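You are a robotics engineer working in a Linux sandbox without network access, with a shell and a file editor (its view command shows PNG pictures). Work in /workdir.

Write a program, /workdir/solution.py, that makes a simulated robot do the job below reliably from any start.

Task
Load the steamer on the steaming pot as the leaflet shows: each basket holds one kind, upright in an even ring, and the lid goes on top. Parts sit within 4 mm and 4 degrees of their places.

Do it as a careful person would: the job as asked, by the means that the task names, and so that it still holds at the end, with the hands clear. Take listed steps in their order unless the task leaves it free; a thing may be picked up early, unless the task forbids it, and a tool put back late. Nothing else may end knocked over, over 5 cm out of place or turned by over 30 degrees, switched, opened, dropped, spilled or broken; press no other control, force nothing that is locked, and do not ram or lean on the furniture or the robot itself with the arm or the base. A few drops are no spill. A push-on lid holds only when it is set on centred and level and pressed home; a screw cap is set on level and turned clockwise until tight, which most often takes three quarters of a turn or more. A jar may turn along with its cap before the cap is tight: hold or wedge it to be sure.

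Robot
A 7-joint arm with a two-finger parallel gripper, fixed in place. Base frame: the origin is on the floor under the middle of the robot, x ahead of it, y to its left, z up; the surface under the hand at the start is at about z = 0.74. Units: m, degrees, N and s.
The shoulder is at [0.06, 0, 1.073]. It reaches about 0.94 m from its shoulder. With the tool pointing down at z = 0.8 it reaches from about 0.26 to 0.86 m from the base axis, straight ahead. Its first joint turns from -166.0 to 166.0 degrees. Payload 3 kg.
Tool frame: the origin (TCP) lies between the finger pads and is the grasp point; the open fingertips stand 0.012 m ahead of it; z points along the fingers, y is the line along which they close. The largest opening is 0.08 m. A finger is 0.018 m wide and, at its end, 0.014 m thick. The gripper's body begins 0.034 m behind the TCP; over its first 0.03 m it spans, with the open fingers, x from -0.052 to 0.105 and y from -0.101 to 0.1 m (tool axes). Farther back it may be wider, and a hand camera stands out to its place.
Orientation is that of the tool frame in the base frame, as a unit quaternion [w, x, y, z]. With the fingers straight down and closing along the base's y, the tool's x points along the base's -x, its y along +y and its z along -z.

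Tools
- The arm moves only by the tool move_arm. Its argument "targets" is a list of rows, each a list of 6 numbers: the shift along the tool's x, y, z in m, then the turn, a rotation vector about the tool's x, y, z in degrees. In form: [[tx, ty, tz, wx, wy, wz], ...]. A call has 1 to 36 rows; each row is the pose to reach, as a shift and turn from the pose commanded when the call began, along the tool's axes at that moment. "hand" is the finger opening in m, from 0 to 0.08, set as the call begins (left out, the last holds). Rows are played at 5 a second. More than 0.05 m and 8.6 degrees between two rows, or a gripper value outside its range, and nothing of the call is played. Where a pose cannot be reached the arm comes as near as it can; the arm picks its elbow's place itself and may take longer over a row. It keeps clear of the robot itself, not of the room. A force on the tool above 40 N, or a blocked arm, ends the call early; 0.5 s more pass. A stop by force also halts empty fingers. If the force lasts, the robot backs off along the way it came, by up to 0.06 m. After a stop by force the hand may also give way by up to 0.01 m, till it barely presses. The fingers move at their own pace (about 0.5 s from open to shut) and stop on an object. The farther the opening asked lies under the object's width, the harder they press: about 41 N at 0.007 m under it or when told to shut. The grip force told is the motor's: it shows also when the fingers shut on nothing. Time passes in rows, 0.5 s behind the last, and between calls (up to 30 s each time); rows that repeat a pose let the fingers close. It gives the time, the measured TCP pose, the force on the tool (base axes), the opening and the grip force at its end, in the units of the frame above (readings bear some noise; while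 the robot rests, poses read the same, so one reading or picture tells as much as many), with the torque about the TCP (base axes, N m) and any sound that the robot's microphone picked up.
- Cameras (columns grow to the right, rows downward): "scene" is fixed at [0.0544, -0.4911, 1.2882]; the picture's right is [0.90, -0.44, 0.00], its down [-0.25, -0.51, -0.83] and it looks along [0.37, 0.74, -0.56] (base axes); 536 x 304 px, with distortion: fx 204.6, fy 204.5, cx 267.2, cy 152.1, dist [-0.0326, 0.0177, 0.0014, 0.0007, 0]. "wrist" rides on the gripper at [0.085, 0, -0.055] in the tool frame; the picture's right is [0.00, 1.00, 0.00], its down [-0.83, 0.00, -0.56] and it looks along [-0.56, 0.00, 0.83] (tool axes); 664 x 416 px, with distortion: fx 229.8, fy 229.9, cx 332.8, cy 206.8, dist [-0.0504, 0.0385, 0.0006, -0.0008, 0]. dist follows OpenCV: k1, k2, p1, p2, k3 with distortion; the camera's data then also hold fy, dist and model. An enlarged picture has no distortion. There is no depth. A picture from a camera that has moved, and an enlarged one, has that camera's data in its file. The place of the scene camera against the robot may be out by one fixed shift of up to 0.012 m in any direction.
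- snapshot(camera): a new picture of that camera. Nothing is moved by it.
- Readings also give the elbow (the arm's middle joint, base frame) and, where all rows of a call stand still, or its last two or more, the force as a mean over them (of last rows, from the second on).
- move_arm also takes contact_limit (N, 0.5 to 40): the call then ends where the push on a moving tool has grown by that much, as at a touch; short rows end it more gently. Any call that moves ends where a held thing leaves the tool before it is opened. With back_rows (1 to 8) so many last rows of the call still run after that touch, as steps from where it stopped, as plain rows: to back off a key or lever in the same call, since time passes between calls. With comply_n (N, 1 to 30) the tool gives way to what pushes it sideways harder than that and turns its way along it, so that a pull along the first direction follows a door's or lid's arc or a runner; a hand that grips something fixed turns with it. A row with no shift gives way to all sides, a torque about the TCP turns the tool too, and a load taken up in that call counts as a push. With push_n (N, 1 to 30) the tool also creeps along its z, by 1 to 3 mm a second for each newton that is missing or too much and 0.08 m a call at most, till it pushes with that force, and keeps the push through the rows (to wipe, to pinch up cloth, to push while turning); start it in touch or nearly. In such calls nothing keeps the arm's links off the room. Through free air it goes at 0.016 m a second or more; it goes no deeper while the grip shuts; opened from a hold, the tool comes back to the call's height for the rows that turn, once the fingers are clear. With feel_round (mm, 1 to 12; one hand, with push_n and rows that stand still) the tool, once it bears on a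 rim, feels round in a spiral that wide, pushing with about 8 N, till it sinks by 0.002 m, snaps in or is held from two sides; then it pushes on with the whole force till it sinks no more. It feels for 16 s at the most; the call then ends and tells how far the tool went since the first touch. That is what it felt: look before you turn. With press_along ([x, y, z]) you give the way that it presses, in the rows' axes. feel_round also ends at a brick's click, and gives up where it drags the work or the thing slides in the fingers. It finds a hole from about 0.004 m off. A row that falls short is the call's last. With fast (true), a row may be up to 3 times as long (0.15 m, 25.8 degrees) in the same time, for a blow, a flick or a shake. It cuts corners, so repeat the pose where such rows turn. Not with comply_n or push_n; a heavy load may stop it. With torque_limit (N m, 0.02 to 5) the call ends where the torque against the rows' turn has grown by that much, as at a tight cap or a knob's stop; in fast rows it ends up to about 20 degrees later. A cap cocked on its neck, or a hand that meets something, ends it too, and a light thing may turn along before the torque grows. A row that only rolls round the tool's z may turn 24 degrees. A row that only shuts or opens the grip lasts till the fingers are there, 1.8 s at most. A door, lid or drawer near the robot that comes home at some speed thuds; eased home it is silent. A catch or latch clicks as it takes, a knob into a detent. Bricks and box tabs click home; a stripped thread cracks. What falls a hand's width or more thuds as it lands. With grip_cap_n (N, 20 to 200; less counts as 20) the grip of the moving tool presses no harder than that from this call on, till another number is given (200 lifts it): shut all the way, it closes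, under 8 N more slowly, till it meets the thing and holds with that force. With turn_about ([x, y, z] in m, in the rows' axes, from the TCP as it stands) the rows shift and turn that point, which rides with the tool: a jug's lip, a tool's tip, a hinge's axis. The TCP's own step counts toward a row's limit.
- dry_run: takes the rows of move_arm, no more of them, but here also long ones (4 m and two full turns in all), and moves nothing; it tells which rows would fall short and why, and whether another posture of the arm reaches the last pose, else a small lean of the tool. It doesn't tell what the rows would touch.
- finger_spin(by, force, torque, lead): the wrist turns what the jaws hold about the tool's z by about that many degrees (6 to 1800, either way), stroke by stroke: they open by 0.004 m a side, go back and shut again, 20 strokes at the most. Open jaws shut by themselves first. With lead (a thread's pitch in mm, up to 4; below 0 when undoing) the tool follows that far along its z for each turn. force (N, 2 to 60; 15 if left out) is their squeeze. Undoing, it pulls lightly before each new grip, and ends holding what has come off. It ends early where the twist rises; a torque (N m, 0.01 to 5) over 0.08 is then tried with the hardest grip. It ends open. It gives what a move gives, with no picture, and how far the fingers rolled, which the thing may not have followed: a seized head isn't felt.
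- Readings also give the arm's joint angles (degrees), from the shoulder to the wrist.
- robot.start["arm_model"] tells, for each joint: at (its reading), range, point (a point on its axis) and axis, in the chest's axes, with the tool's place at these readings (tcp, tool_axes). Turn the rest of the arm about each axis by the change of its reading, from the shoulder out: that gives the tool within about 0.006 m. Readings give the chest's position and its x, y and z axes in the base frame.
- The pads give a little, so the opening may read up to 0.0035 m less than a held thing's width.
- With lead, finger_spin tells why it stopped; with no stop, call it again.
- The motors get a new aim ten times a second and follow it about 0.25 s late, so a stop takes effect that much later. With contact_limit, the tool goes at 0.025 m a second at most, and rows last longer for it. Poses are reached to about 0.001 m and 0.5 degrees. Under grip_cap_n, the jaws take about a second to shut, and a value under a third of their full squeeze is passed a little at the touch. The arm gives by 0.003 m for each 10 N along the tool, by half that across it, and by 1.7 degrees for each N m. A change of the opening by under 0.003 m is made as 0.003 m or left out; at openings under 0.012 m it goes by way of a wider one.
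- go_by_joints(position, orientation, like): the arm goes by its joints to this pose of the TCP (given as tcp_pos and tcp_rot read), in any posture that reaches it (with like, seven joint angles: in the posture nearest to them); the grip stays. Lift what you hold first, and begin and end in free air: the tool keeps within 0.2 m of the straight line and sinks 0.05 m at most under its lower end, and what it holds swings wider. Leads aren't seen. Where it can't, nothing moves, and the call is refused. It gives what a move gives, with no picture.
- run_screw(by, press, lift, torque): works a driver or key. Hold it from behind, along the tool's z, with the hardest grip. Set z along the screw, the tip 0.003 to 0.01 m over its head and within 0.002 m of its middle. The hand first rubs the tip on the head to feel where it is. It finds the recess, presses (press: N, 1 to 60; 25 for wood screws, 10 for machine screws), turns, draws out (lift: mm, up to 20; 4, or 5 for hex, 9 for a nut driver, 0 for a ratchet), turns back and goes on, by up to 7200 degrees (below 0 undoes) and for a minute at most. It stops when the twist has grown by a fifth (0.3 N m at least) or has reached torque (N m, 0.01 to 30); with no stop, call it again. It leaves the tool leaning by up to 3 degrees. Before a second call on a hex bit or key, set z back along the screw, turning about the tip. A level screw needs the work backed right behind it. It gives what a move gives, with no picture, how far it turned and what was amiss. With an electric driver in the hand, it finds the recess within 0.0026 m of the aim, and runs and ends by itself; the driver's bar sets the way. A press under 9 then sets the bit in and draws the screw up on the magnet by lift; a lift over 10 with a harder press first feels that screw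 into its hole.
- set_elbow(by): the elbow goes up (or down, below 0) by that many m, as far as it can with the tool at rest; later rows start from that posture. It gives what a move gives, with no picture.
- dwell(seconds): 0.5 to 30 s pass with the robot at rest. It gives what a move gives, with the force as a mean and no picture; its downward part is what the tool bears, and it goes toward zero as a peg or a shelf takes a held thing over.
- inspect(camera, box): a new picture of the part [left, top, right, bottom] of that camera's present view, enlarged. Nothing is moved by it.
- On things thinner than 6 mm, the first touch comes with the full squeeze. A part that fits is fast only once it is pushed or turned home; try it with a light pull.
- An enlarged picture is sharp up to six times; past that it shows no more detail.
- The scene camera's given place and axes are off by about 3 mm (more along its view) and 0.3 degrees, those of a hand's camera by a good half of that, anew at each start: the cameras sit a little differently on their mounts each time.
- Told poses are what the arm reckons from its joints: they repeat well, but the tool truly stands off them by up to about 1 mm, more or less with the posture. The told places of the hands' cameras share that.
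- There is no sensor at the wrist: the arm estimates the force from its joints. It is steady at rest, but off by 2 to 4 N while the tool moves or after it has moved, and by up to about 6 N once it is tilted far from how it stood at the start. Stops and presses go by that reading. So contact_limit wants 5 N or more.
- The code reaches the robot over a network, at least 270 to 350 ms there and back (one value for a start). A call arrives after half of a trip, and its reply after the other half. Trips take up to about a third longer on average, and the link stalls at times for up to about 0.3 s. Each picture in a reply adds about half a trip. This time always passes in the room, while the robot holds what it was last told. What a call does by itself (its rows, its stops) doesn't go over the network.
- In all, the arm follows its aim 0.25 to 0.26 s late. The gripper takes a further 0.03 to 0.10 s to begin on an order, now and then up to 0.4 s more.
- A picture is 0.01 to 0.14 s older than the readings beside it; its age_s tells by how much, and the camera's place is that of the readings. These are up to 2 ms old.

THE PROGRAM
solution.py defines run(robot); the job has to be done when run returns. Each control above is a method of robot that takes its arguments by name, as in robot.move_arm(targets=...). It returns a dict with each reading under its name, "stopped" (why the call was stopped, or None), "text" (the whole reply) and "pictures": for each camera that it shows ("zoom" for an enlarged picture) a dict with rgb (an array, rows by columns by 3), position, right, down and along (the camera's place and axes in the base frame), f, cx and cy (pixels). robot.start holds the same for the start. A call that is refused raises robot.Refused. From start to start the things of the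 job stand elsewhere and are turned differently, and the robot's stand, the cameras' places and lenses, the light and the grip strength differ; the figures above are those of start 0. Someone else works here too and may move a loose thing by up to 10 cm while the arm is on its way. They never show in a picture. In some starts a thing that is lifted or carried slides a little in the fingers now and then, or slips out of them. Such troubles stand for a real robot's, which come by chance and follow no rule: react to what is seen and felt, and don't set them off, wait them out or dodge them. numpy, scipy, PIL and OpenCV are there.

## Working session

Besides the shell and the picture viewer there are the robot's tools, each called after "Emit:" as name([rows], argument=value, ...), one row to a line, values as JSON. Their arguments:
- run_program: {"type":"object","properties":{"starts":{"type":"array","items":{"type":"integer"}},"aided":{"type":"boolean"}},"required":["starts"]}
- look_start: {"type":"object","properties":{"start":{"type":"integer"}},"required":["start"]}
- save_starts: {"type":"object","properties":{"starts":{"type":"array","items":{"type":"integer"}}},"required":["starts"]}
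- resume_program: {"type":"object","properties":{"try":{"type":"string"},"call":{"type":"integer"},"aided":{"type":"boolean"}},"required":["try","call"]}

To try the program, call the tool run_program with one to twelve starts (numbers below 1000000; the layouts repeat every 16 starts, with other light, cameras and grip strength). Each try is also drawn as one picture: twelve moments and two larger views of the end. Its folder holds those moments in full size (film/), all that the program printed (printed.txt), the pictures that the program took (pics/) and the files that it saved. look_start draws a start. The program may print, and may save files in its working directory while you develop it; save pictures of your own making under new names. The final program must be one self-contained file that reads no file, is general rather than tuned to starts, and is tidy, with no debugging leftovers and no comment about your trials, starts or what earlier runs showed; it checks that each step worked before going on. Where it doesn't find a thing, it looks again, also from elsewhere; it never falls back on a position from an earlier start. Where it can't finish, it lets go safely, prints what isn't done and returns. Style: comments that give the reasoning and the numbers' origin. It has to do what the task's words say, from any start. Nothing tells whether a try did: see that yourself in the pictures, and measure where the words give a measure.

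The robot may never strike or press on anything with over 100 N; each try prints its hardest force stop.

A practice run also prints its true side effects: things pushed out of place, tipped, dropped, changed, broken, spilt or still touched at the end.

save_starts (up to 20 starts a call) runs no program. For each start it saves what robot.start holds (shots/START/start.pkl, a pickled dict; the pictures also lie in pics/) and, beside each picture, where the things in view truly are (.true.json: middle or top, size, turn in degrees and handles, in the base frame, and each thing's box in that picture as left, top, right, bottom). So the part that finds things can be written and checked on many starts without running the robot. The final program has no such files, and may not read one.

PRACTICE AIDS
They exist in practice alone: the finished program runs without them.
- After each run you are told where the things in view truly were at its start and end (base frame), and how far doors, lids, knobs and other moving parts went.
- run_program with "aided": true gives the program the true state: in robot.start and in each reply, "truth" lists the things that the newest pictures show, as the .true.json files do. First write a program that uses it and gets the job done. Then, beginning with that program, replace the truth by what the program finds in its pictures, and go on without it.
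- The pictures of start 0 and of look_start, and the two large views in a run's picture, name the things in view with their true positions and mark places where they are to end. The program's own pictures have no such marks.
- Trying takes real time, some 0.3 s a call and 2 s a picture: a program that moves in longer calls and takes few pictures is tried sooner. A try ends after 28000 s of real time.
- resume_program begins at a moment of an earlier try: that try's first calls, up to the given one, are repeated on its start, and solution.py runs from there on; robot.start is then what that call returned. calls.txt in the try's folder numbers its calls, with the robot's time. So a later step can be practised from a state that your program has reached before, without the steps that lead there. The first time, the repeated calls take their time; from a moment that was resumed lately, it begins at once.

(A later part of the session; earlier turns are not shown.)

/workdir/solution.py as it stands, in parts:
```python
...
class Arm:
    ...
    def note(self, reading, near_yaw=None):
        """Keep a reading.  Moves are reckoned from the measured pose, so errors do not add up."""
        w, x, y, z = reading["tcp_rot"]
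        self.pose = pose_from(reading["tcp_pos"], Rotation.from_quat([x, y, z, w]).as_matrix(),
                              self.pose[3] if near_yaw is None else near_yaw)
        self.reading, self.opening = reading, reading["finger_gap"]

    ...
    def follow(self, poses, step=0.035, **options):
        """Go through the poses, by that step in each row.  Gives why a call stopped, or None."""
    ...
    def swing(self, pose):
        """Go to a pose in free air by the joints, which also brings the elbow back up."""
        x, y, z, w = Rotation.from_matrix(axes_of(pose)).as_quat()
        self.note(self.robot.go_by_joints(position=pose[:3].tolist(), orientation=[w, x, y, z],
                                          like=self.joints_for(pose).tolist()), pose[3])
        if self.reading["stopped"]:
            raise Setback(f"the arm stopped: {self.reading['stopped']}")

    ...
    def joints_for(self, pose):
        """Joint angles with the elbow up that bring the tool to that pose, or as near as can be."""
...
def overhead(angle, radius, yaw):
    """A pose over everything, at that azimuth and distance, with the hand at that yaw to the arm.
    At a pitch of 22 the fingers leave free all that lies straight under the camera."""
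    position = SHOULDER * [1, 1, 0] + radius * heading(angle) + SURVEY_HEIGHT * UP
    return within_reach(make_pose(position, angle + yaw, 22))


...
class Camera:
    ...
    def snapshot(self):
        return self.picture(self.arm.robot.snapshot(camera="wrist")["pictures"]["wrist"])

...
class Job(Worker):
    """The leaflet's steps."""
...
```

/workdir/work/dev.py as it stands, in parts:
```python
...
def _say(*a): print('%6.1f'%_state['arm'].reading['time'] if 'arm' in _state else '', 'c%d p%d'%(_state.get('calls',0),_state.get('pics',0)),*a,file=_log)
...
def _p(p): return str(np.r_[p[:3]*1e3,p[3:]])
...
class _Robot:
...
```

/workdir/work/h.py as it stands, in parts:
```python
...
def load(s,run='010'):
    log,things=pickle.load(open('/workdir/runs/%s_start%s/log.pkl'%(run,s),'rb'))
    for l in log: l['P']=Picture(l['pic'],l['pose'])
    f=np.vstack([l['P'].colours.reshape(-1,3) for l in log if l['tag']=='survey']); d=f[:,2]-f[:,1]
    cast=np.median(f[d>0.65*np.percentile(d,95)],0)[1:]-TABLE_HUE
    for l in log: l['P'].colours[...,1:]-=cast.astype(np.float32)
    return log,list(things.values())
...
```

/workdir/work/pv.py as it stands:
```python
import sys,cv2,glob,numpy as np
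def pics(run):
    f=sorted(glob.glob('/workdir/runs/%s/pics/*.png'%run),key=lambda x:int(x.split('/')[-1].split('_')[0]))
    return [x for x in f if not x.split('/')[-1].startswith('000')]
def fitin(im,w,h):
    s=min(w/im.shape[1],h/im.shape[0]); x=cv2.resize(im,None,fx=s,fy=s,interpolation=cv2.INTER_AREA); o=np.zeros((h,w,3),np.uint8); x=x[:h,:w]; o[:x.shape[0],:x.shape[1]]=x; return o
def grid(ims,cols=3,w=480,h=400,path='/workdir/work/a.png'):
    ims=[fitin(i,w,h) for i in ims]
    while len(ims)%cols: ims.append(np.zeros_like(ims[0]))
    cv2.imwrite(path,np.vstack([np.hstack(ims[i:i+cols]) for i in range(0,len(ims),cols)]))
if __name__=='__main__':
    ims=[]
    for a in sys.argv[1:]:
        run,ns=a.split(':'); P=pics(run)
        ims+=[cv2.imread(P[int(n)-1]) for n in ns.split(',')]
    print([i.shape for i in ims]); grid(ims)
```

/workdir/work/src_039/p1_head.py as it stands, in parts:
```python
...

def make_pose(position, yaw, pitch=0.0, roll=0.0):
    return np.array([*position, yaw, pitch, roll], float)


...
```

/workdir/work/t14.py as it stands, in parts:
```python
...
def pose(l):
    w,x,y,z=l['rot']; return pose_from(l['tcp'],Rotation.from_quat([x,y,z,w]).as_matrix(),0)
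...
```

Emit:
run_program(starts=[79,80,81,82,83,84,85,86,87,88,89,90], aided=false)

```text
start 79: the program ran to its end; ended at 1497 s after 862 calls; force stops 0; side effects: none; picture: runs/039_start79/film.png
truly, at the start (base frame, m): steaming pot middle [0.494, 0.461, 0.77], turned -42.0 degrees; bamboo basket middle [0.404, 0.644, 0.768], turned -41.0 degrees; white bun middle [0.6, 0.251, 0.766], turned -165.0 degrees; white bun middle [0.668, 0.287, 0.766], turned -166.0 degrees; white bun middle [0.687, 0.025, 0.756], turned 12.0 degrees; white bun middle [0.8, 0.132, 0.756], turned -177.0 degrees; bamboo basket middle [0.294, 0.834, 0.768], turned -132.0 degrees; round green dumpling middle [0.806, 0.345, 0.759], turned -111.0 degrees; round green dumpling middle [0.57, 0.314, 0.764], turned -125.0 degrees; round green dumpling middle [0.609, 0.069, 0.754], turned -47.0 degrees; round green dumpling middle [0.454, 0.238, 0.754], turned 123.0 degrees; bamboo basket middle [0.265, 0.513, 0.768], turned 35.0 degrees; open yellow dumpling middle [0.623, 0.458, 0.755], turned 45.0 degrees; open yellow dumpling middle [0.785, 0.263, 0.765], turned -27.0 degrees; open yellow dumpling middle [0.514, 0.166, 0.755], turned 95.0 degrees; open yellow dumpling middle [0.678, 0.161, 0.765], turned 63.0 degrees
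truly, at the end (base frame, m): steaming pot middle [0.494, 0.461, 0.77], turned -42.0 degrees; bamboo basket middle [0.493, 0.463, 0.82], turned -42.0 degrees; bamboo basket middle [0.494, 0.463, 0.916], turned 138.0 degrees; bamboo basket middle [0.494, 0.462, 0.868], turned -42.0 degrees; bamboo lid middle [0.494, 0.462, 0.965], turned -134.0 degrees; leaflet middle [0.721, 0.617, 0.873], turned -43.0 degrees
At the ring of 5 yellow dumplings: the yellow dumpling slipped out of the fingers; looking again.
The steamer is loaded.

start 80: the program ran to its end; ended at 1485 s after 871 calls; force stops 0; side effects: none; picture: runs/039_start80/film.png
truly, at the start (base frame, m): steaming pot middle [0.58, 0.03, 0.77], turned -90.0 degrees; bamboo basket middle [0.65, 0.23, 0.768], turned -93.0 degrees; white bun middle [0.702, -0.085, 0.762], turned -111.0 degrees; white bun middle [0.839, -0.243, 0.756], turned -92.0 degrees; white bun middle [0.637, -0.334, 0.766], turned -18.0 degrees; white bun middle [0.417, 0.045, 0.756], turned 104.0 degrees; bamboo basket middle [0.75, 0.429, 0.768], turned -103.0 degrees; round green dumpling middle [0.611, -0.109, 0.764], turned 98.0 degrees; round green dumpling middle [0.459, -0.152, 0.764], turned -125.0 degrees; round green dumpling middle [0.506, -0.403, 0.754], turned 149.0 degrees; round green dumpling middle [0.374, -0.155, 0.754], turned 163.0 degrees; bamboo basket middle [0.45, 0.225, 0.768], turned -10.0 degrees; open yellow dumpling middle [0.431, -0.349, 0.765], turned 13.0 degrees; open yellow dumpling middle [0.74, -0.198, 0.756], turned 90.0 degrees; open yellow dumpling middle [0.727, 0.06, 0.755], turned 168.0 degrees; open yellow dumpling middle [0.769, -0.274, 0.755], turned -147.0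 degrees
truly, at the end (base frame, m): steaming pot middle [0.58, 0.03, 0.77], turned -90.0 degrees; bamboo basket middle [0.58, 0.03, 0.82], turned -90.0 degrees; bamboo basket middle [0.58, 0.03, 0.916], turned -90.0 degrees; bamboo basket middle [0.581, 0.03, 0.868], turned -90.0 degrees; bamboo lid middle [0.58, 0.029, 0.965], turned -93.0 degrees; leaflet middle [0.888, 0.086, 0.873], turned -95.0 degrees
At the ring of 4 white buns: the white bun is not where it was; looking again.
The steamer is loaded.

start 81: the program ran to its end; ended at 1522 s after 856 calls; force stops 0; side effects: none; picture: runs/039_start81/film.png
truly, at the start (base frame, m): steaming pot middle [0.555, 0.018, 0.77], turned -96.0 degrees; bamboo basket middle [0.622, 0.224, 0.768], turned -85.0 degrees; white bun middle [0.493, -0.269, 0.766], turned -13.0 degrees; white bun middle [0.325, -0.076, 0.756], turned 165.0 degrees; white bun middle [0.394, 0.087, 0.756], turned -113.0 degrees; white bun middle [0.711, -0.193, 0.756], turned 13.0 degrees; bamboo basket middle [0.618, 0.438, 0.768], turned -22.0 degrees; round green dumpling middle [0.387, -0.323, 0.764], turned 129.0 degrees; round green dumpling middle [0.4, -0.088, 0.76], turned -12.0 degrees; round green dumpling middle [0.326, -0.143, 0.754], turned -106.0 degrees; round green dumpling middle [0.378, -0.243, 0.764], turned -9.0 degrees; bamboo basket middle [0.397, 0.231, 0.768], turned -9.0 degrees; open yellow dumpling middle [0.348, -0.451, 0.755], turned -154.0 degrees; open yellow dumpling middle [0.478, -0.436, 0.755], turned -162.0 degrees; open yellow dumpling middle [0.554, -0.262, 0.765], turned 27.0 degrees; open yellow dumpling middle [0.696, -0.274, 0.755], turned -153.0 degrees
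truly, at the end (base frame, m): steaming pot middle [0.555, 0.018, 0.77], turned -96.0 degrees; bamboo basket middle [0.555, 0.018, 0.82], turned -96.0 degrees; bamboo basket middle [0.555, 0.019, 0.916], turned -96.0 degrees; bamboo basket middle [0.555, 0.018, 0.868], turned -96.0 degrees; bamboo lid middle [0.556, 0.019, 0.965], turned -90.0 degrees; leaflet middle [0.833, 0.091, 0.873], turned -93.0 degrees
At the ring of 5 yellow dumplings: no yellow dumpling is to be had; looking again.
At the lid: the lid slipped out of the fingers; looking again.
The steamer is loaded.

start 82: the program ran to its end; ended at 1197 s after 675 calls; force stops 0; side effects: none; picture: runs/039_start82/film.png
truly, at the start (base frame, m): steaming pot middle [0.346, 0.449, 0.77], turned -43.0 degrees; bamboo basket middle [0.253, 0.666, 0.768], turned -48.0 degrees; white bun middle [0.319, 0.217, 0.756], turned -160.0 degrees; white bun middle [0.449, 0.265, 0.766], turned -85.0 degrees; white bun middle [0.506, 0.361, 0.766], turned 23.0 degrees; white bun middle [0.481, 0.193, 0.766], turned -109.0 degrees; bamboo basket middle [0.131, 0.816, 0.768], turned 42.0 degrees; round green dumpling middle [0.633, 0.206, 0.764], turned -104.0 degrees; round green dumpling middle [0.189, 0.358, 0.754], turned 44.0 degrees; round green dumpling middle [0.76, 0.226, 0.754], turned -146.0 degrees; round green dumpling middle [0.528, 0.124, 0.764], turned 60.0 degrees; bamboo basket middle [0.126, 0.517, 0.768], turned 32.0 degrees; open yellow dumpling middle [0.556, 0.424, 0.765], turned -90.0 degrees; open yellow dumpling middle [0.402, 0.326, 0.765], turned -84.0 degrees; open yellow dumpling middle [0.694, 0.302, 0.765], turned 57.0 degrees; open yellow dumpling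 middle [0.378, 0.178, 0.755], turned 156.0 degrees
truly, at the end (base frame, m): steaming pot middle [0.346, 0.449, 0.77], turned -43.0 degrees; bamboo basket middle [0.345, 0.45, 0.868], turned -43.0 degrees; bamboo basket middle [0.345, 0.451, 0.916], turned -42.0 degrees; bamboo basket middle [0.344, 0.449, 0.82], turned -43.0 degrees; bamboo lid middle [0.345, 0.451, 0.965], turned -51.0 degrees; leaflet middle [0.57, 0.642, 0.873], turned -47.0 degrees; square board middle [0.534, 0.29, 0.745], turned -47.0 degrees
The steamer is loaded.

start 83: the program ran to its end; ended at 1650 s after 955 calls; force stops 0; side effects: none; picture: runs/039_start83/film.png
truly, at the start (base frame, m): steaming pot middle [0.432, 0.476, 0.77], turned -45.0 degrees; bamboo basket middle [0.33, 0.65, 0.768], turned -43.0 degrees; white bun middle [0.596, 0.404, 0.766], turned -51.0 degrees; white bun middle [0.618, 0.198, 0.766], turned 75.0 degrees; white bun middle [0.707, 0.164, 0.761], turned -65.0 degrees; white bun middle [0.701, 0.08, 0.756], turned -48.0 degrees; bamboo basket middle [0.224, 0.848, 0.768], turned 102.0 degrees; round green dumpling middle [0.843, 0.227, 0.754], turned -165.0 degrees; round green dumpling middle [0.503, 0.347, 0.764], turned -89.0 degrees; round green dumpling middle [0.433, 0.274, 0.764], turned -79.0 degrees; round green dumpling middle [0.765, 0.46, 0.754], turned -162.0 degrees; bamboo basket middle [0.187, 0.518, 0.768], turned 36.0 degrees; open yellow dumpling middle [0.687, 0.324, 0.765], turned -103.0 degrees; open yellow dumpling middle [0.703, 0.261, 0.765], turned 2.0 degrees; open yellow dumpling middle [0.632, 0.029, 0.755], turned 153.0 degrees; open yellow dumpling middle [0.471, 0.123, 0.755],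 turned -61.0 degrees
truly, at the end (base frame, m): steaming pot middle [0.432, 0.476, 0.77], turned -45.0 degrees; bamboo basket middle [0.431, 0.474, 0.82], turned -44.0 degrees; bamboo basket middle [0.432, 0.476, 0.916], turned 135.0 degrees; bamboo basket middle [0.431, 0.476, 0.868], turned -45.0 degrees; bamboo lid middle [0.431, 0.476, 0.965], turned 144.0 degrees; leaflet middle [0.61, 0.72, 0.873], turned -47.0 degrees
At basket 1: the green dumpling is not where it was; looking again.
The steamer is loaded.

start 84: the program ran to its end; ended at 1419 s after 827 calls; force stops 0; side effects: none; picture: runs/039_start84/film.png
truly, at the start (base frame, m): steaming pot middle [0.321, 0.399, 0.77], turned -46.0 degrees; bamboo basket middle [0.243, 0.593, 0.768], turned -48.0 degrees; white bun middle [0.48, 0.275, 0.766], turned -102.0 degrees; white bun middle [0.41, 0.057, 0.756], turned -23.0 degrees; white bun middle [0.261, 0.219, 0.756], turned -43.0 degrees; white bun middle [0.37, 0.112, 0.756], turned -57.0 degrees; bamboo basket middle [0.181, 0.852, 0.768], turned 25.0 degrees; round green dumpling middle [0.62, 0.252, 0.764], turned 94.0 degrees; round green dumpling middle [0.556, 0.318, 0.764], turned 80.0 degrees; round green dumpling middle [0.358, 0.192, 0.764], turned -138.0 degrees; round green dumpling middle [0.182, 0.324, 0.754], turned -52.0 degrees; bamboo basket middle [0.075, 0.482, 0.768], turned 34.0 degrees; open yellow dumpling middle [0.673, 0.434, 0.755], turned 30.0 degrees; open yellow dumpling middle [0.452, 0.108, 0.765], turned -50.0 degrees; open yellow dumpling middle [0.543, 0.184, 0.765], turned 170.0 degrees; open yellow dumpling middle [0.313, 0.141, 0.755], turned 67.0 degrees
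truly, at the end (base frame, m): steaming pot middle [0.321, 0.399, 0.77], turned -46.0 degrees; bamboo basket middle [0.321, 0.399, 0.82], turned -46.0 degrees; bamboo basket middle [0.321, 0.401, 0.916], turned -45.0 degrees; bamboo basket middle [0.322, 0.399, 0.868], turned -46.0 degrees; bamboo lid middle [0.321, 0.4, 0.965], turned 20.0 degrees; leaflet middle [0.495, 0.64, 0.873], turned -42.0 degrees
At the ring of 5 yellow dumplings: the yellow dumpling slipped out of the fingers; looking again.
The steamer is loaded.

start 85: the program ran to its end; ended at 1498 s after 880 calls; force stops 0; side effects: none; picture: runs/039_start85/film.png
truly, at the start (base frame, m): steaming pot middle [0.351, 0.384, 0.77], turned -48.0 degrees; bamboo basket middle [0.246, 0.588, 0.768], turned -46.0 degrees; white bun middle [0.693, 0.331, 0.756], turned 91.0 degrees; white bun middle [0.656, 0.175, 0.766], turned 163.0 degrees; white bun middle [0.606, 0.226, 0.766], turned 119.0 degrees; white bun middle [0.268, 0.218, 0.756], turned -159.0 degrees; bamboo basket middle [0.133, 0.809, 0.768], turned 26.0 degrees; round green dumpling middle [0.364, 0.206, 0.764], turned -64.0 degrees; round green dumpling middle [0.193, 0.32, 0.754], turned 27.0 degrees; round green dumpling middle [0.472, 0.097, 0.764], turned 18.0 degrees; round green dumpling middle [0.482, 0.264, 0.764], turned -140.0 degrees; bamboo basket middle [0.127, 0.445, 0.768], turned 41.0 degrees; open yellow dumpling middle [0.592, 0.319, 0.765], turned -173.0 degrees; open yellow dumpling middle [0.758, 0.17, 0.755], turned 115.0 degrees; open yellow dumpling middle [0.473, 0.376, 0.755], turned -130.0 degrees; open yellow dumpling middle [0.411, 0.038, 0.755], turned -158.0 degrees
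truly, at the end (base frame, m): steaming pot middle [0.351, 0.384, 0.77], turned -48.0 degrees; bamboo basket middle [0.35, 0.384, 0.82], turned -49.0 degrees; bamboo basket middle [0.351, 0.384, 0.916], turned -48.0 degrees; bamboo basket middle [0.351, 0.384, 0.868], turned -48.0 degrees; bamboo lid middle [0.351, 0.384, 0.965], turned -60.0 degrees; leaflet middle [0.536, 0.627, 0.873], turned -44.0 degrees
The steamer is loaded.

start 86: the program ran to its end; ended at 1216 s after 698 calls; force stops 0; side effects: st open0 is still touched; picture: runs/039_start86/film.png
truly, at the start (base frame, m): steaming pot middle [0.461, 0.425, 0.77], turned -46.0 degrees; bamboo basket middle [0.364, 0.612, 0.768], turned -45.0 degrees; white bun middle [0.757, 0.427, 0.756], turned 63.0 degrees; white bun middle [0.622, 0.193, 0.766], turned 75.0 degrees; white bun middle [0.433, 0.173, 0.756], turned 60.0 degrees; white bun middle [0.332, 0.325, 0.756], turned -114.0 degrees; bamboo basket middle [0.23, 0.746, 0.768], turned -5.0 degrees; round green dumpling middle [0.672, 0.105, 0.764], turned 130.0 degrees; round green dumpling middle [0.551, 0.226, 0.764], turned -179.0 degrees; round green dumpling middle [0.488, 0.13, 0.754], turned 76.0 degrees; round green dumpling middle [0.851, 0.329, 0.754], turned 141.0 degrees; bamboo basket middle [0.249, 0.468, 0.768], turned 45.0 degrees; open yellow dumpling middle [0.537, 0.371, 0.755], turned -135.0 degrees; open yellow dumpling middle [0.498, 0.26, 0.765], turned 54.0 degrees; open yellow dumpling middle [0.356, 0.218, 0.755], turned 150.0 degrees; open yellow dumpling middle [0.454, 0.235, 0.765], turned 60.0 degrees
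truly, at the end (base frame, m): steaming pot middle [0.461, 0.425, 0.77], turned -46.0 degrees; bamboo basket middle [0.462, 0.426, 0.82], turned -46.0 degrees; bamboo basket middle [0.461, 0.427, 0.916], turned -46.0 degrees; bamboo basket middle [0.461, 0.428, 0.868], turned -44.0 degrees; open yellow dumpling middle [0.453, 0.02, 1.056], turned -84.0 degrees; open yellow dumpling middle [0.712, 0.239, 0.765], turned 51.0 degrees; open yellow dumpling middle [0.356, 0.218, 0.755], turned 150.0 degrees; open yellow dumpling middle [0.454, 0.235, 0.765], turned 60.0 degrees; open yellow dumpling middle [0.77, 0.098, 0.755], turned 149.0 degrees; bamboo lid middle [0.069, 0.618, 0.769], turned -45.0 degrees; square board middle [0.633, 0.23, 0.745], turned -45.0 degrees
At the ring of 4 white buns: the arm stopped: stopped in row 6: the force on the tool changed by as much as was asked; the commanded pose now lies on the row's line, as far along as the tool got; looking again.
At the ring of 5 yellow dumplings: it found no way there; nothing moved; looking again.
At the ring of 5 yellow dumplings: it found no way there; nothing moved; looking again.
At the ring of 5 yellow dumplings: it found no way there; nothing moved; looking again.
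At the ring of 5 yellow dumplings: it found no way there; nothing moved; looking again.
At the ring of 5 yellow dumplings: it found no way there; nothing moved; looking again.
At the ring of 5 yellow dumplings: it found no way there; nothing moved; looking again.
At the ring of 5 yellow dumplings: it found no way there; nothing moved; looking again.
At the ring of 5 yellow dumplings: it found no way there; nothing moved; looking again.
At the ring of 5 yellow dumplings: it found no way there; nothing moved; looking again.
At the ring of 5 yellow dumplings: it found no way there; nothing moved; looking again.
At the ring of 5 yellow dumplings: it found no way there; nothing moved; looking again.
At the ring of 5 yellow dumplings: it found no way there; nothing moved; looking again.
At the ring of 5 yellow dumplings: it found no way there; nothing moved; looking again.
At the ring of 5 yellow dumplings: it found no way there; nothing moved; looking again.
At the ring of 5 yellow dumplings: it found no way there; nothing moved; looking again.
Not done: the ring of 5 yellow dumplings, the lid.

start 87: the program ran to its end; ended at 1505 s after 850 calls; force stops 0; side effects: none; picture: runs/039_start87/film.png
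truly, at the start (base frame, m): steaming pot middle [0.515, 0.393, 0.77], turned -54.0 degrees; bamboo basket middle [0.417, 0.58, 0.768], turned -48.0 degrees; white bun middle [0.814, 0.34, 0.756], turned 154.0 degrees; white bun middle [0.684, 0.064, 0.766], turned -133.0 degrees; white bun middle [0.382, 0.246, 0.756], turned -47.0 degrees; white bun middle [0.839, 0.158, 0.762], turned 5.0 degrees; bamboo basket middle [0.324, 0.782, 0.768], turned 118.0 degrees; round green dumpling middle [0.605, 0.197, 0.764], turned -136.0 degrees; round green dumpling middle [0.658, 0.342, 0.764], turned -161.0 degrees; round green dumpling middle [0.708, -0.023, 0.754], turned -14.0 degrees; round green dumpling middle [0.32, 0.286, 0.754], turned 17.0 degrees; bamboo basket middle [0.261, 0.442, 0.768], turned 33.0 degrees; open yellow dumpling middle [0.44, 0.218, 0.755], turned -135.0 degrees; open yellow dumpling middle [0.532, 0.216, 0.765], turned 67.0 degrees; open yellow dumpling middle [0.605, 0.27, 0.765], turned 71.0 degrees; open yellow dumpling middle [0.717, 0.212, 0.765], turned -21.0 degrees
truly, at the end (base frame, m): steaming pot middle [0.515, 0.393, 0.77], turned -54.0 degrees; bamboo basket middle [0.515, 0.395, 0.82], turned -53.0 degrees; bamboo basket middle [0.514, 0.393, 0.916], turned 126.0 degrees; bamboo basket middle [0.515, 0.394, 0.868], turned -53.0 degrees; bamboo lid middle [0.514, 0.393, 0.965], turned -50.0 degrees; leaflet middle [0.695, 0.606, 0.873], turned -44.0 degrees
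The steamer is loaded.

start 88: the program ran to its end; ended at 1626 s after 886 calls; force stops 0; side effects: none; picture: runs/039_start88/film.png
truly, at the start (base frame, m): steaming pot middle [0.463, -0.427, 0.77], turned -133.0 degrees; bamboo basket middle [0.68, -0.333, 0.768], turned -134.0 degrees; white bun middle [0.317, -0.478, 0.766], turned 1.0 degrees; white bun middle [0.201, -0.684, 0.766], turned -4.0 degrees; white bun middle [0.187, -0.39, 0.756], turned -98.0 degrees; white bun middle [0.311, -0.638, 0.766], turned 86.0 degrees; bamboo basket middle [0.855, -0.199, 0.768], turned -4.0 degrees; round green dumpling middle [0.411, -0.785, 0.754], turned -66.0 degrees; round green dumpling middle [0.079, -0.518, 0.754], turned 27.0 degrees; round green dumpling middle [0.269, -0.788, 0.764], turned 172.0 degrees; round green dumpling middle [0.302, -0.321, 0.754], turned 16.0 degrees; bamboo basket middle [0.537, -0.214, 0.768], turned -53.0 degrees; open yellow dumpling middle [0.136, -0.727, 0.755], turned -146.0 degrees; open yellow dumpling middle [0.028, -0.631, 0.755], turned -28.0 degrees; open yellow dumpling middle [0.227, -0.441, 0.765], turned -110.0 degrees; open yellow dumpling middle [0.382, -0.241, 0.755], turned -141.0 degrees
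truly, at the end (base frame, m): steaming pot middle [0.463, -0.427, 0.77], turned -133.0 degrees; bamboo basket middle [0.463, -0.428, 0.868], turned -132.0 degrees; bamboo basket middle [0.463, -0.428, 0.916], turned 47.0 degrees; bamboo basket middle [0.463, -0.429, 0.82], turned -131.0 degrees; bamboo lid middle [0.462, -0.429, 0.965], turned -136.0 degrees; leaflet middle [0.655, -0.649, 0.873], turned -138.0 degrees
At the ring of 4 white buns: the white bun slipped out of the fingers; looking again.
At the ring of 4 green dumplings: there is no clear way for the hand; looking again.
At the ring of 4 green dumplings: the green dumpling slipped out of the fingers; looking again.
The steamer is loaded.

start 89: the program ran to its end; ended at 1513 s after 856 calls; force stops 0; side effects: none; picture: runs/039_start89/film.png
truly, at the start (base frame, m): steaming pot middle [0.389, 0.431, 0.77], turned -45.0 degrees; bamboo basket middle [0.293, 0.612, 0.768], turned -45.0 degrees; white bun middle [0.766, 0.332, 0.756], turned 53.0 degrees; white bun middle [0.604, 0.322, 0.766], turned -76.0 degrees; white bun middle [0.492, 0.083, 0.761], turned 31.0 degrees; white bun middle [0.329, 0.206, 0.756], turned 124.0 degrees; bamboo basket middle [0.159, 0.766, 0.768], turned -4.0 degrees; round green dumpling middle [0.42, 0.299, 0.759], turned 28.0 degrees; round green dumpling middle [0.521, 0.442, 0.753], turned 11.0 degrees; round green dumpling middle [0.801, 0.212, 0.754], turned -140.0 degrees; round green dumpling middle [0.208, 0.339, 0.754], turned -48.0 degrees; bamboo basket middle [0.159, 0.477, 0.768], turned 35.0 degrees; open yellow dumpling middle [0.573, 0.074, 0.765], turned 143.0 degrees; open yellow dumpling middle [0.568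, 0.268, 0.765], turned 87.0 degrees; open yellow dumpling middle [0.398, 0.235, 0.765], turned -171.0 degrees; open yellow dumpling middle [0.472, 0.152, 0.765], turned 162.0 degrees
truly, at the end (base frame, m): steaming pot middle [0.389, 0.431, 0.77], turned -45.0 degrees; bamboo basket middle [0.389, 0.432, 0.82], turned -44.0 degrees; bamboo basket middle [0.389, 0.432, 0.916], turned -46.0 degrees; bamboo basket middle [0.389, 0.432, 0.868], turned -45.0 degrees; bamboo lid middle [0.389, 0.431, 0.965], turned -38.0 degrees; leaflet middle [0.632, 0.588, 0.873], turned -40.0 degrees
The steamer is loaded.

start 90: the program ran to its end; ended at 1348 s after 769 calls; force stops 0; side effects: none; picture: runs/039_start90/film.png
truly, at the start (base frame, m): steaming pot middle [0.456, 0.48, 0.77], turned -45.0 degrees; bamboo basket middle [0.329, 0.647, 0.768], turned -45.0 degrees; white bun middle [0.607, 0.304, 0.766], turned 24.0 degrees; white bun middle [0.505, 0.181, 0.766], turned 64.0 degrees; white bun middle [0.386, 0.177, 0.756], turned -12.0 degrees; white bun middle [0.459, 0.118, 0.756], turned -160.0 degrees; bamboo basket middle [0.24, 0.843, 0.768], turned 117.0 degrees; round green dumpling middle [0.785, 0.474, 0.754], turned -43.0 degrees; round green dumpling middle [0.408, 0.241, 0.76], turned 171.0 degrees; round green dumpling middle [0.548, 0.069, 0.754], turned 29.0 degrees; round green dumpling middle [0.301, 0.318, 0.754], turned 66.0 degrees; bamboo basket middle [0.198, 0.51, 0.768], turned 33.0 degrees; open yellow dumpling middle [0.794, 0.221, 0.755], turned -133.0 degrees; open yellow dumpling middle [0.671, 0.205, 0.765], turned 152.0 degrees; open yellow dumpling middle [0.332, 0.377, 0.755], turned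 130.0 degrees; open yellow dumpling middle [0.741, 0.133, 0.755], turned 82.0 degrees
truly, at the end (base frame, m): steaming pot middle [0.456, 0.48, 0.77], turned -45.0 degrees; bamboo basket middle [0.457, 0.481, 0.82], turned -45.0 degrees; bamboo basket middle [0.457, 0.479, 0.916], turned 135.0 degrees; bamboo basket middle [0.458, 0.48, 0.868], turned -44.0 degrees; bamboo lid middle [0.458, 0.478, 0.965], turned -47.0 degrees; leaflet middle [0.591, 0.689, 0.873], turned -47.0 degrees
The steamer is loaded.
```

```bash
cd /workdir; tail -32 runs/039_start86/calls.txt | cut -c1-200; ls runs/039_start86/film; python3 - <<'EOF'
import sys; sys.path.insert(0,'/workdir/work')
from pv import *
P=pics('039_start86'); print(len(P))
import json
for f in P[-6:]:
    m=json.load(open(f.replace('.png','.json'))); print(f.split('/')[-1],m['position'],m['along'],m['right'])
grid([cv2.imread(f) for f in P[-6:]]+[cv2.imread(f) for f in sorted(glob.glob('/workdir/runs/039_start86/film/*'))[-3:]],3,520,330)
EOF
```

```text
651 1156.7 s move_arm
652 1157.1 s inspect
653 1160.8 s move_arm
654 1161.1 s inspect
655 1162.7 s move_arm
656 1164.2 s move_arm
657 1165.6 s dwell
658 1166.9 s dwell
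659 1168.3 s dwell
660 1169.6 s dwell
661 1171.2 s move_arm
662 1173.1 s move_arm
663 1174.5 s dwell
664 1175.9 s dwell
665 1177.2 s dwell
666 1178.7 s dwell
667 1180.5 s move_arm
668 1182.7 s move_arm
669 1185.0 s move_arm
670 1187.3 s move_arm
671 1189.6 s move_arm
672 1192.0 s move_arm
673 1194.3 s move_arm
674 1196.5 s move_arm
675 1199.6 s move_arm
676 1202.5 s move_arm
677 1204.6 s move_arm
678 1206.7 s move_arm
679 1208.8 s move_arm
680 1210.9 s move_arm
681 1213.0 s move_arm
682 1215.1 s move_arm
00_0s.png
01_36s.png
02_88s.png
03_130s.png
04_188s.png
05_262s.png
06_413s.png
07_588s.png
08_769s.png
09_898s.png
10_1051s.png
11_1216s.png
160
699_zoom.png [0.447, 0.3944, 1.1905] [0.0997, 0.2276, -0.9687] [-0.9169, 0.3991, -0.0005]
701_zoom.png [0.5755, 0.4738, 1.1598] [-0.4507, -0.1829, -0.8737] [0.3694, -0.9293, 0.004]
703_zoom.png [0.708, 0.0422, 0.8785] [-0.5578, -0.0635, -0.8275] [0.1177, -0.993, -0.0032]
705_zoom.png [0.6019, -0.0934, 0.8784] [-0.0627, 0.5583, -0.8273] [-0.9935, -0.1137, -0.0015]
708_zoom.png [0.4601, 0.0197, 0.8306] [0.858, 0.0307, -0.5128] [-0.0355, 0.9994, 0.0004]
710_zoom.png [0.4874, 0.0202, 0.7721] [0.8582, 0.0305, -0.5124] [-0.0355, 0.9994, 0.0001]
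```

View /workdir/work/a.png

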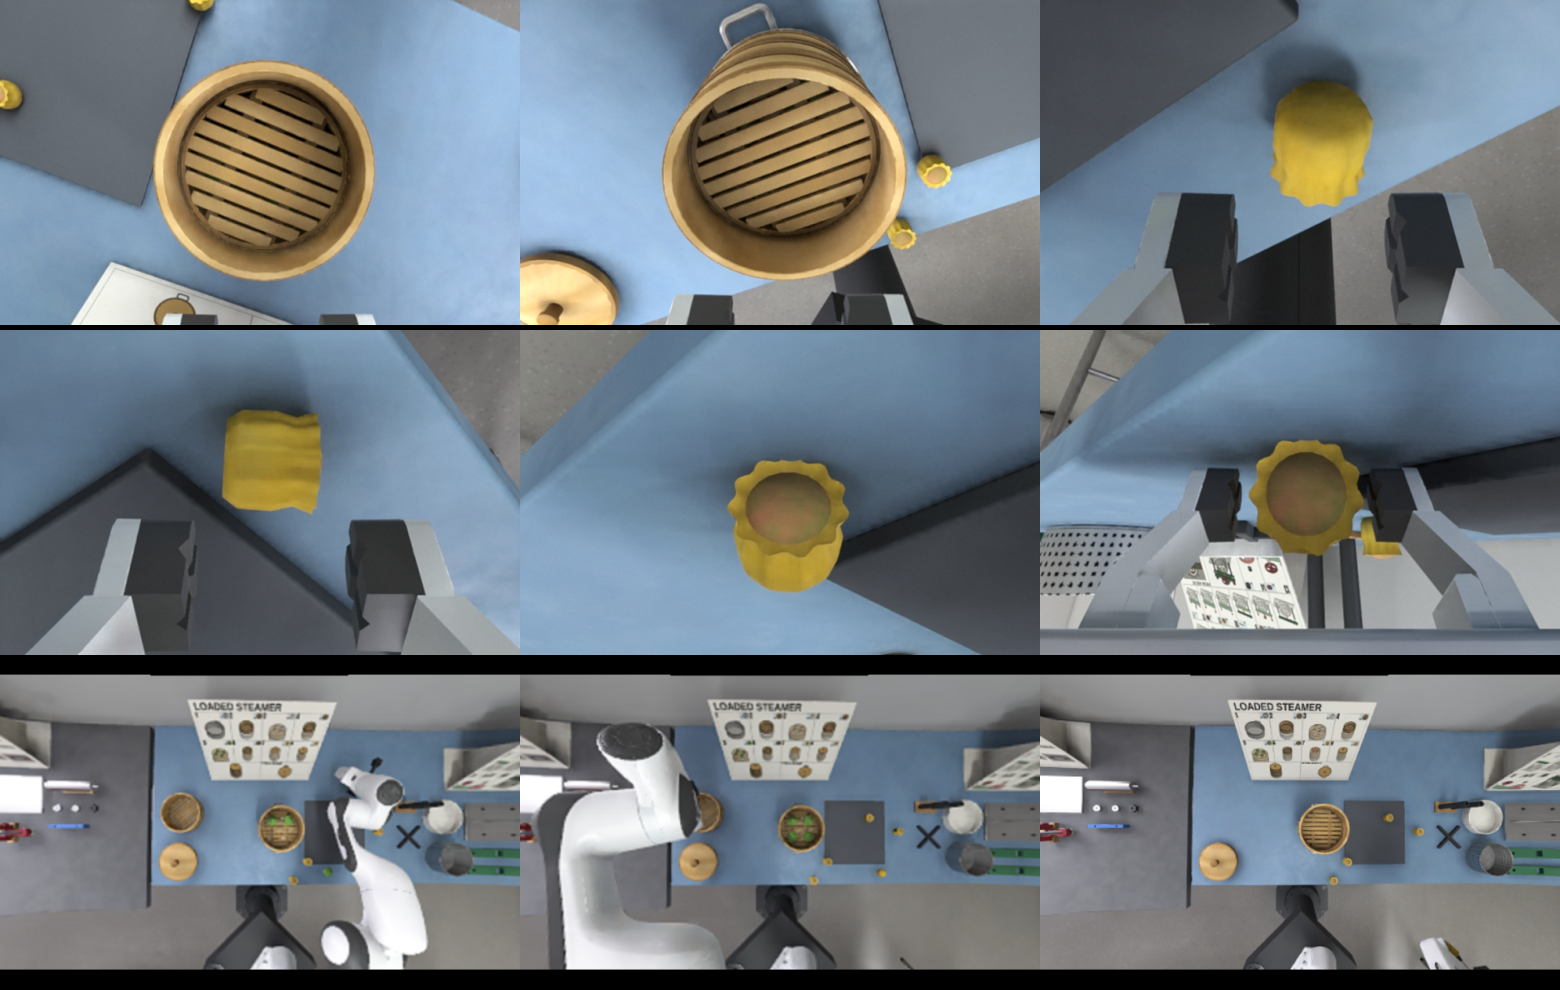

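```bash
cd /workdir && cat > work/x9.py <<'EOF'

def run(robot):
    rb=_Robot(robot); rb.start=dict(robot.start,pictures=robot.snapshot(camera="wrist")["pictures"]); job=Job(rb); arm=job.arm
    _say('pose',_p(arm.pose),'J',arm.reading['joint angles'],'model J',arm.joints_for(arm.pose),'range',arm.model['range'].tolist(),'elbow',arm.reading['elbow'])
    _pickle.dump(rb.start,open('st.pkl','wb'))
    r=robot.set_elbow(by=0.1); arm.note(r); _say('elbow up',arm.reading['joint angles'],_p(arm.pose),repr(r['text'][:200]))
    g=arm.pose.copy(); g[2]+=.05; g[4]=0
    _say('level',arm.follow([g]),arm.reading['joint angles'],_p(arm.pose))
    g=arm.pose.copy(); g[2]+=.05; g[4]=22
    _say('pitch',arm.follow([g]),arm.reading['joint angles'],_p(arm.pose))
    for yaw in (0,60,-60):
        try: arm.swing(overhead(0,.5,yaw)); _say('swung',yaw,arm.reading['joint angles']); break
        except robot.Refused as e: _say('refused',yaw,e)
EOF
cat src/p*.py work/dev.py work/x9.py > solution.py
```

```text
(no output)
```

Emit:
resume_program(try="039_start86", call=667, aided=true)

```text
start 86: the program ran to its end; ended at 1190 s after 5 calls; force stops 0; side effects: st open0 is still touched; picture: runs/040_start86/film.png
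truly, at the start (base frame, m): steaming pot middle [0.461, 0.425, 0.77], turned -46.0 degrees; bamboo basket middle [0.364, 0.612, 0.768], turned -45.0 degrees; white bun middle [0.757, 0.427, 0.756], turned 63.0 degrees; white bun middle [0.622, 0.193, 0.766], turned 75.0 degrees; white bun middle [0.433, 0.173, 0.756], turned 60.0 degrees; white bun middle [0.332, 0.325, 0.756], turned -114.0 degrees; bamboo basket middle [0.23, 0.746, 0.768], turned -5.0 degrees; round green dumpling middle [0.672, 0.105, 0.764], turned 130.0 degrees; round green dumpling middle [0.551, 0.226, 0.764], turned -179.0 degrees; round green dumpling middle [0.488, 0.13, 0.754], turned 76.0 degrees; round green dumpling middle [0.851, 0.329, 0.754], turned 141.0 degrees; bamboo basket middle [0.249, 0.468, 0.768], turned 45.0 degrees; open yellow dumpling middle [0.537, 0.371, 0.755], turned -135.0 degrees; open yellow dumpling middle [0.498, 0.26, 0.765], turned 54.0 degrees; open yellow dumpling middle [0.356, 0.218, 0.755], turned 150.0 degrees; open yellow dumpling middle [0.454, 0.235, 0.765], turned 60.0 degrees
truly, at the end (base frame, m): steaming pot middle [0.461, 0.425, 0.77], turned -46.0 degrees; bamboo basket middle [0.462, 0.426, 0.82], turned -46.0 degrees; bamboo basket middle [0.461, 0.427, 0.916], turned -46.0 degrees; bamboo basket middle [0.461, 0.428, 0.868], turned -44.0 degrees; open yellow dumpling middle [0.557, 0.0, 1.117], turned -126.0 degrees; open yellow dumpling middle [0.712, 0.239, 0.765], turned 51.0 degrees; open yellow dumpling middle [0.356, 0.218, 0.755], turned 150.0 degrees; open yellow dumpling middle [0.454, 0.235, 0.765], turned 60.0 degrees; open yellow dumpling middle [0.77, 0.098, 0.755], turned 149.0 degrees; bamboo lid middle [0.069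, 0.618, 0.769], turned -45.0 degrees; square board middle [0.633, 0.23, 0.745], turned -45.0 degrees
```

```bash
cd /workdir && cut -c1-420 runs/040_start86/dev.txt; grep -h 'took' runs/035_*/dev.txt | sed 's/.*took//; s/open.* J / /' | awk '{gsub(/[\[\],]/," "); j=$11; if (j>45||j<-45) print}'
```

```text
1180.5 c0 p0 pose [559.9  23.5 817.8   2.1 -25.    0. ] J [19.0, 24.5, -5.8, 129.6, 120.7, -3.1, -109.1] model J [  3.3  21.8  -0.2 149.5   1.3 -16.3  -0.3] range [[-164.0, 164.0], [-99.0, 99.0], [-164.0, 164.0], [6.0, 174.0], [-164.0, 164.0], [-33.0, 179.0], [-209.0, 119.0]] elbow [0.2571, 0.0589, 1.326]
1182.2 c0 p0 elbow up [19.2, 24.6, -6.0, 129.5, 120.9, -3.1, -109.2] [560.   23.3 817.7   2.  -25.    0. ] 'time: 1182.2\ntcp_pos: [0.56, 0.0233, 0.8177]\ntcp_rot: [0.216, -0.017, 0.976, 0.004]\nforce: [-0.2, -0.7, -0.8]\nwrist_torque: [-0.24, -0.18, 0.03]\nfinger_gap: 0.0296\ngrip_force: 2.5\njoint angles: [19.2,'
1184.9 c1 p0 level None [68.6, 28.7, -63.2, 135.0, 42.6, 39.1, -28.7] [559.7  23.5 867.1   1.9  -0.2  -0.1]
1186.7 c2 p0 pitch None [62.0, 33.9, -64.7, 117.2, 28.8, 74.3, -21.1] [559.6  22.6 917.7   2.   22.4  -0.1]
1189.6 c3 p0 swung 0 [2.0, 4.2, -2.0, 103.3, 0.0, 94.5, 0.0]
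  237.5 261.6 757.2  36.5 -10.    0.     10.8  2.0  29.6  168.2  -78.3  1.7  81.9 
  564.5 135.8 769.5  76.1 -25.    0.     17.1  18.9  -5.9  135.6  61.5  27.9  -120.0 
  492.   82.9 762.6  44.4 -15.    0.     4.4  10.7  11.3  152.9  56.2  6.6  -84.6 
  492.4  80.2 762.7  49.  -20.    0.     -17.5  12.6  31.6  151.4  72.5  5.6  -108.2 
  341.4 235.4 757.6 175.3  10.    0.     20.5  4.7  12.5  162.5  -54.3  8.8  -88.7 
  755.6 -43.8 757.9  -3.5 -25.    0.     21.0  41.0  -20.3  110.7  57.8  9.8  -43.9 
  700.3 -85.3 761.  102.9  25.    0.     -8.8  35.4  7.5  108.6  -48.5  39.6  -66.8 
```

```bash
cd /workdir && cp work/sol_039.py solution.py && python3 - <<'EOF'
import sys,json; sys.path.insert(0,'/workdir/work')
from pv import *
for run in ('039_start86','039_start88'):
    P=pics(run); M=[json.load(open(f.replace('.png','.json'))) for f in P]
    s=''.join('S' if 'dist' in m else 'z' for m in M); import re
    starts=[m.start() for m in re.finditer('S+',s)]; print(run,starts)
    calls=[l.split() for l in open('/workdir/runs/%s/calls.txt'%run) if l[0].isdigit()]
    pc=[c for c in calls if c[-1] in('inspect','snapshot')]
    k=starts[1] if run.endswith('86') else starts[2]
    print(' '.join('%s:%s:%s'%(c[0],c[1],c[-1]) for c in calls[int(pc[k-5][0])-1:int(pc[k][0])]))
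    for m in M[k-5:k]: print(m['position'],m['along'],m['right'])
    globals()[run[-2:]+'_']=[cv2.imread(f) for f in P[k-6:k]]
grid(globals()['86_']+globals()['88_'],3,520,330)
EOF
```

```text
039_start86 [0, 61]
232:407.5:inspect 233:412.6:move_arm 234:413.0:inspect 235:417.5:move_arm 236:418.6:set_elbow 237:419.0:inspect 238:422.7:move_arm 239:423.1:inspect 240:426.1:move_arm 241:428.4:move_arm 242:428.8:inspect 243:432.1:move_arm 244:433.4:move_arm 245:436.1:move_arm 246:437.3:move_arm 247:440.4:go_by_joints 248:440.8:snapshot
[0.4613, 0.3895, 1.0927] [0.0066, 0.2563, -0.9666] [-0.9999, 0.0154, -0.0027]
[0.3573, 0.4905, 1.0638] [0.4156, -0.2556, -0.8729] [0.516, 0.8565, -0.0051]
[0.328, 0.2386, 0.8799] [0.4802, -0.2932, -0.8267] [0.517, 0.856, -0.0033]
[0.3701, 0.0711, 0.8792] [0.2913, 0.4862, -0.8239] [-0.8578, 0.5139, 0.0]
[0.4443, 0.0777, 0.8684] [-0.0715, 0.6261, -0.7765] [-0.9929, -0.1185, -0.0041]
039_start88 [0, 42, 104, 124]
381:651.9:inspect 382:655.2:move_arm 383:656.9:move_arm 384:657.9:move_arm 385:659.7:move_arm 386:661.4:move_arm 387:661.7:inspect 388:667.1:move_arm 389:667.4:inspect 390:672.5:move_arm 391:672.9:inspect 392:679.1:move_arm 393:680.5:move_arm 394:680.8:inspect 395:713.0:move_arm 396:724.3:move_arm 397:729.0:move_arm 398:730.0:move_arm 399:731.5:move_arm 400:734.0:go_by_joints 401:734.3:snapshot
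[0.4614, -0.385, 0.9878] [0.028, -0.5633, -0.8258] [0.9989, 0.0474, 0.0016]
[0.4615, -0.3942, 1.143] [0.0128, -0.2442, -0.9697] [0.9988, 0.0483, 0.0009]
[0.38, -0.5191, 1.1131] [0.3285, 0.3627, -0.8721] [-0.7405, 0.6721, 0.0007]
[0.4297, -0.8345, 0.9755] [-0.053, 0.1538, -0.9867] [-0.9527, -0.3039, 0.0039]
[0.2365, -0.7425, 0.8812] [0.7405, -0.1592, -0.6529] [0.2141, 0.9768, 0.0048]
```

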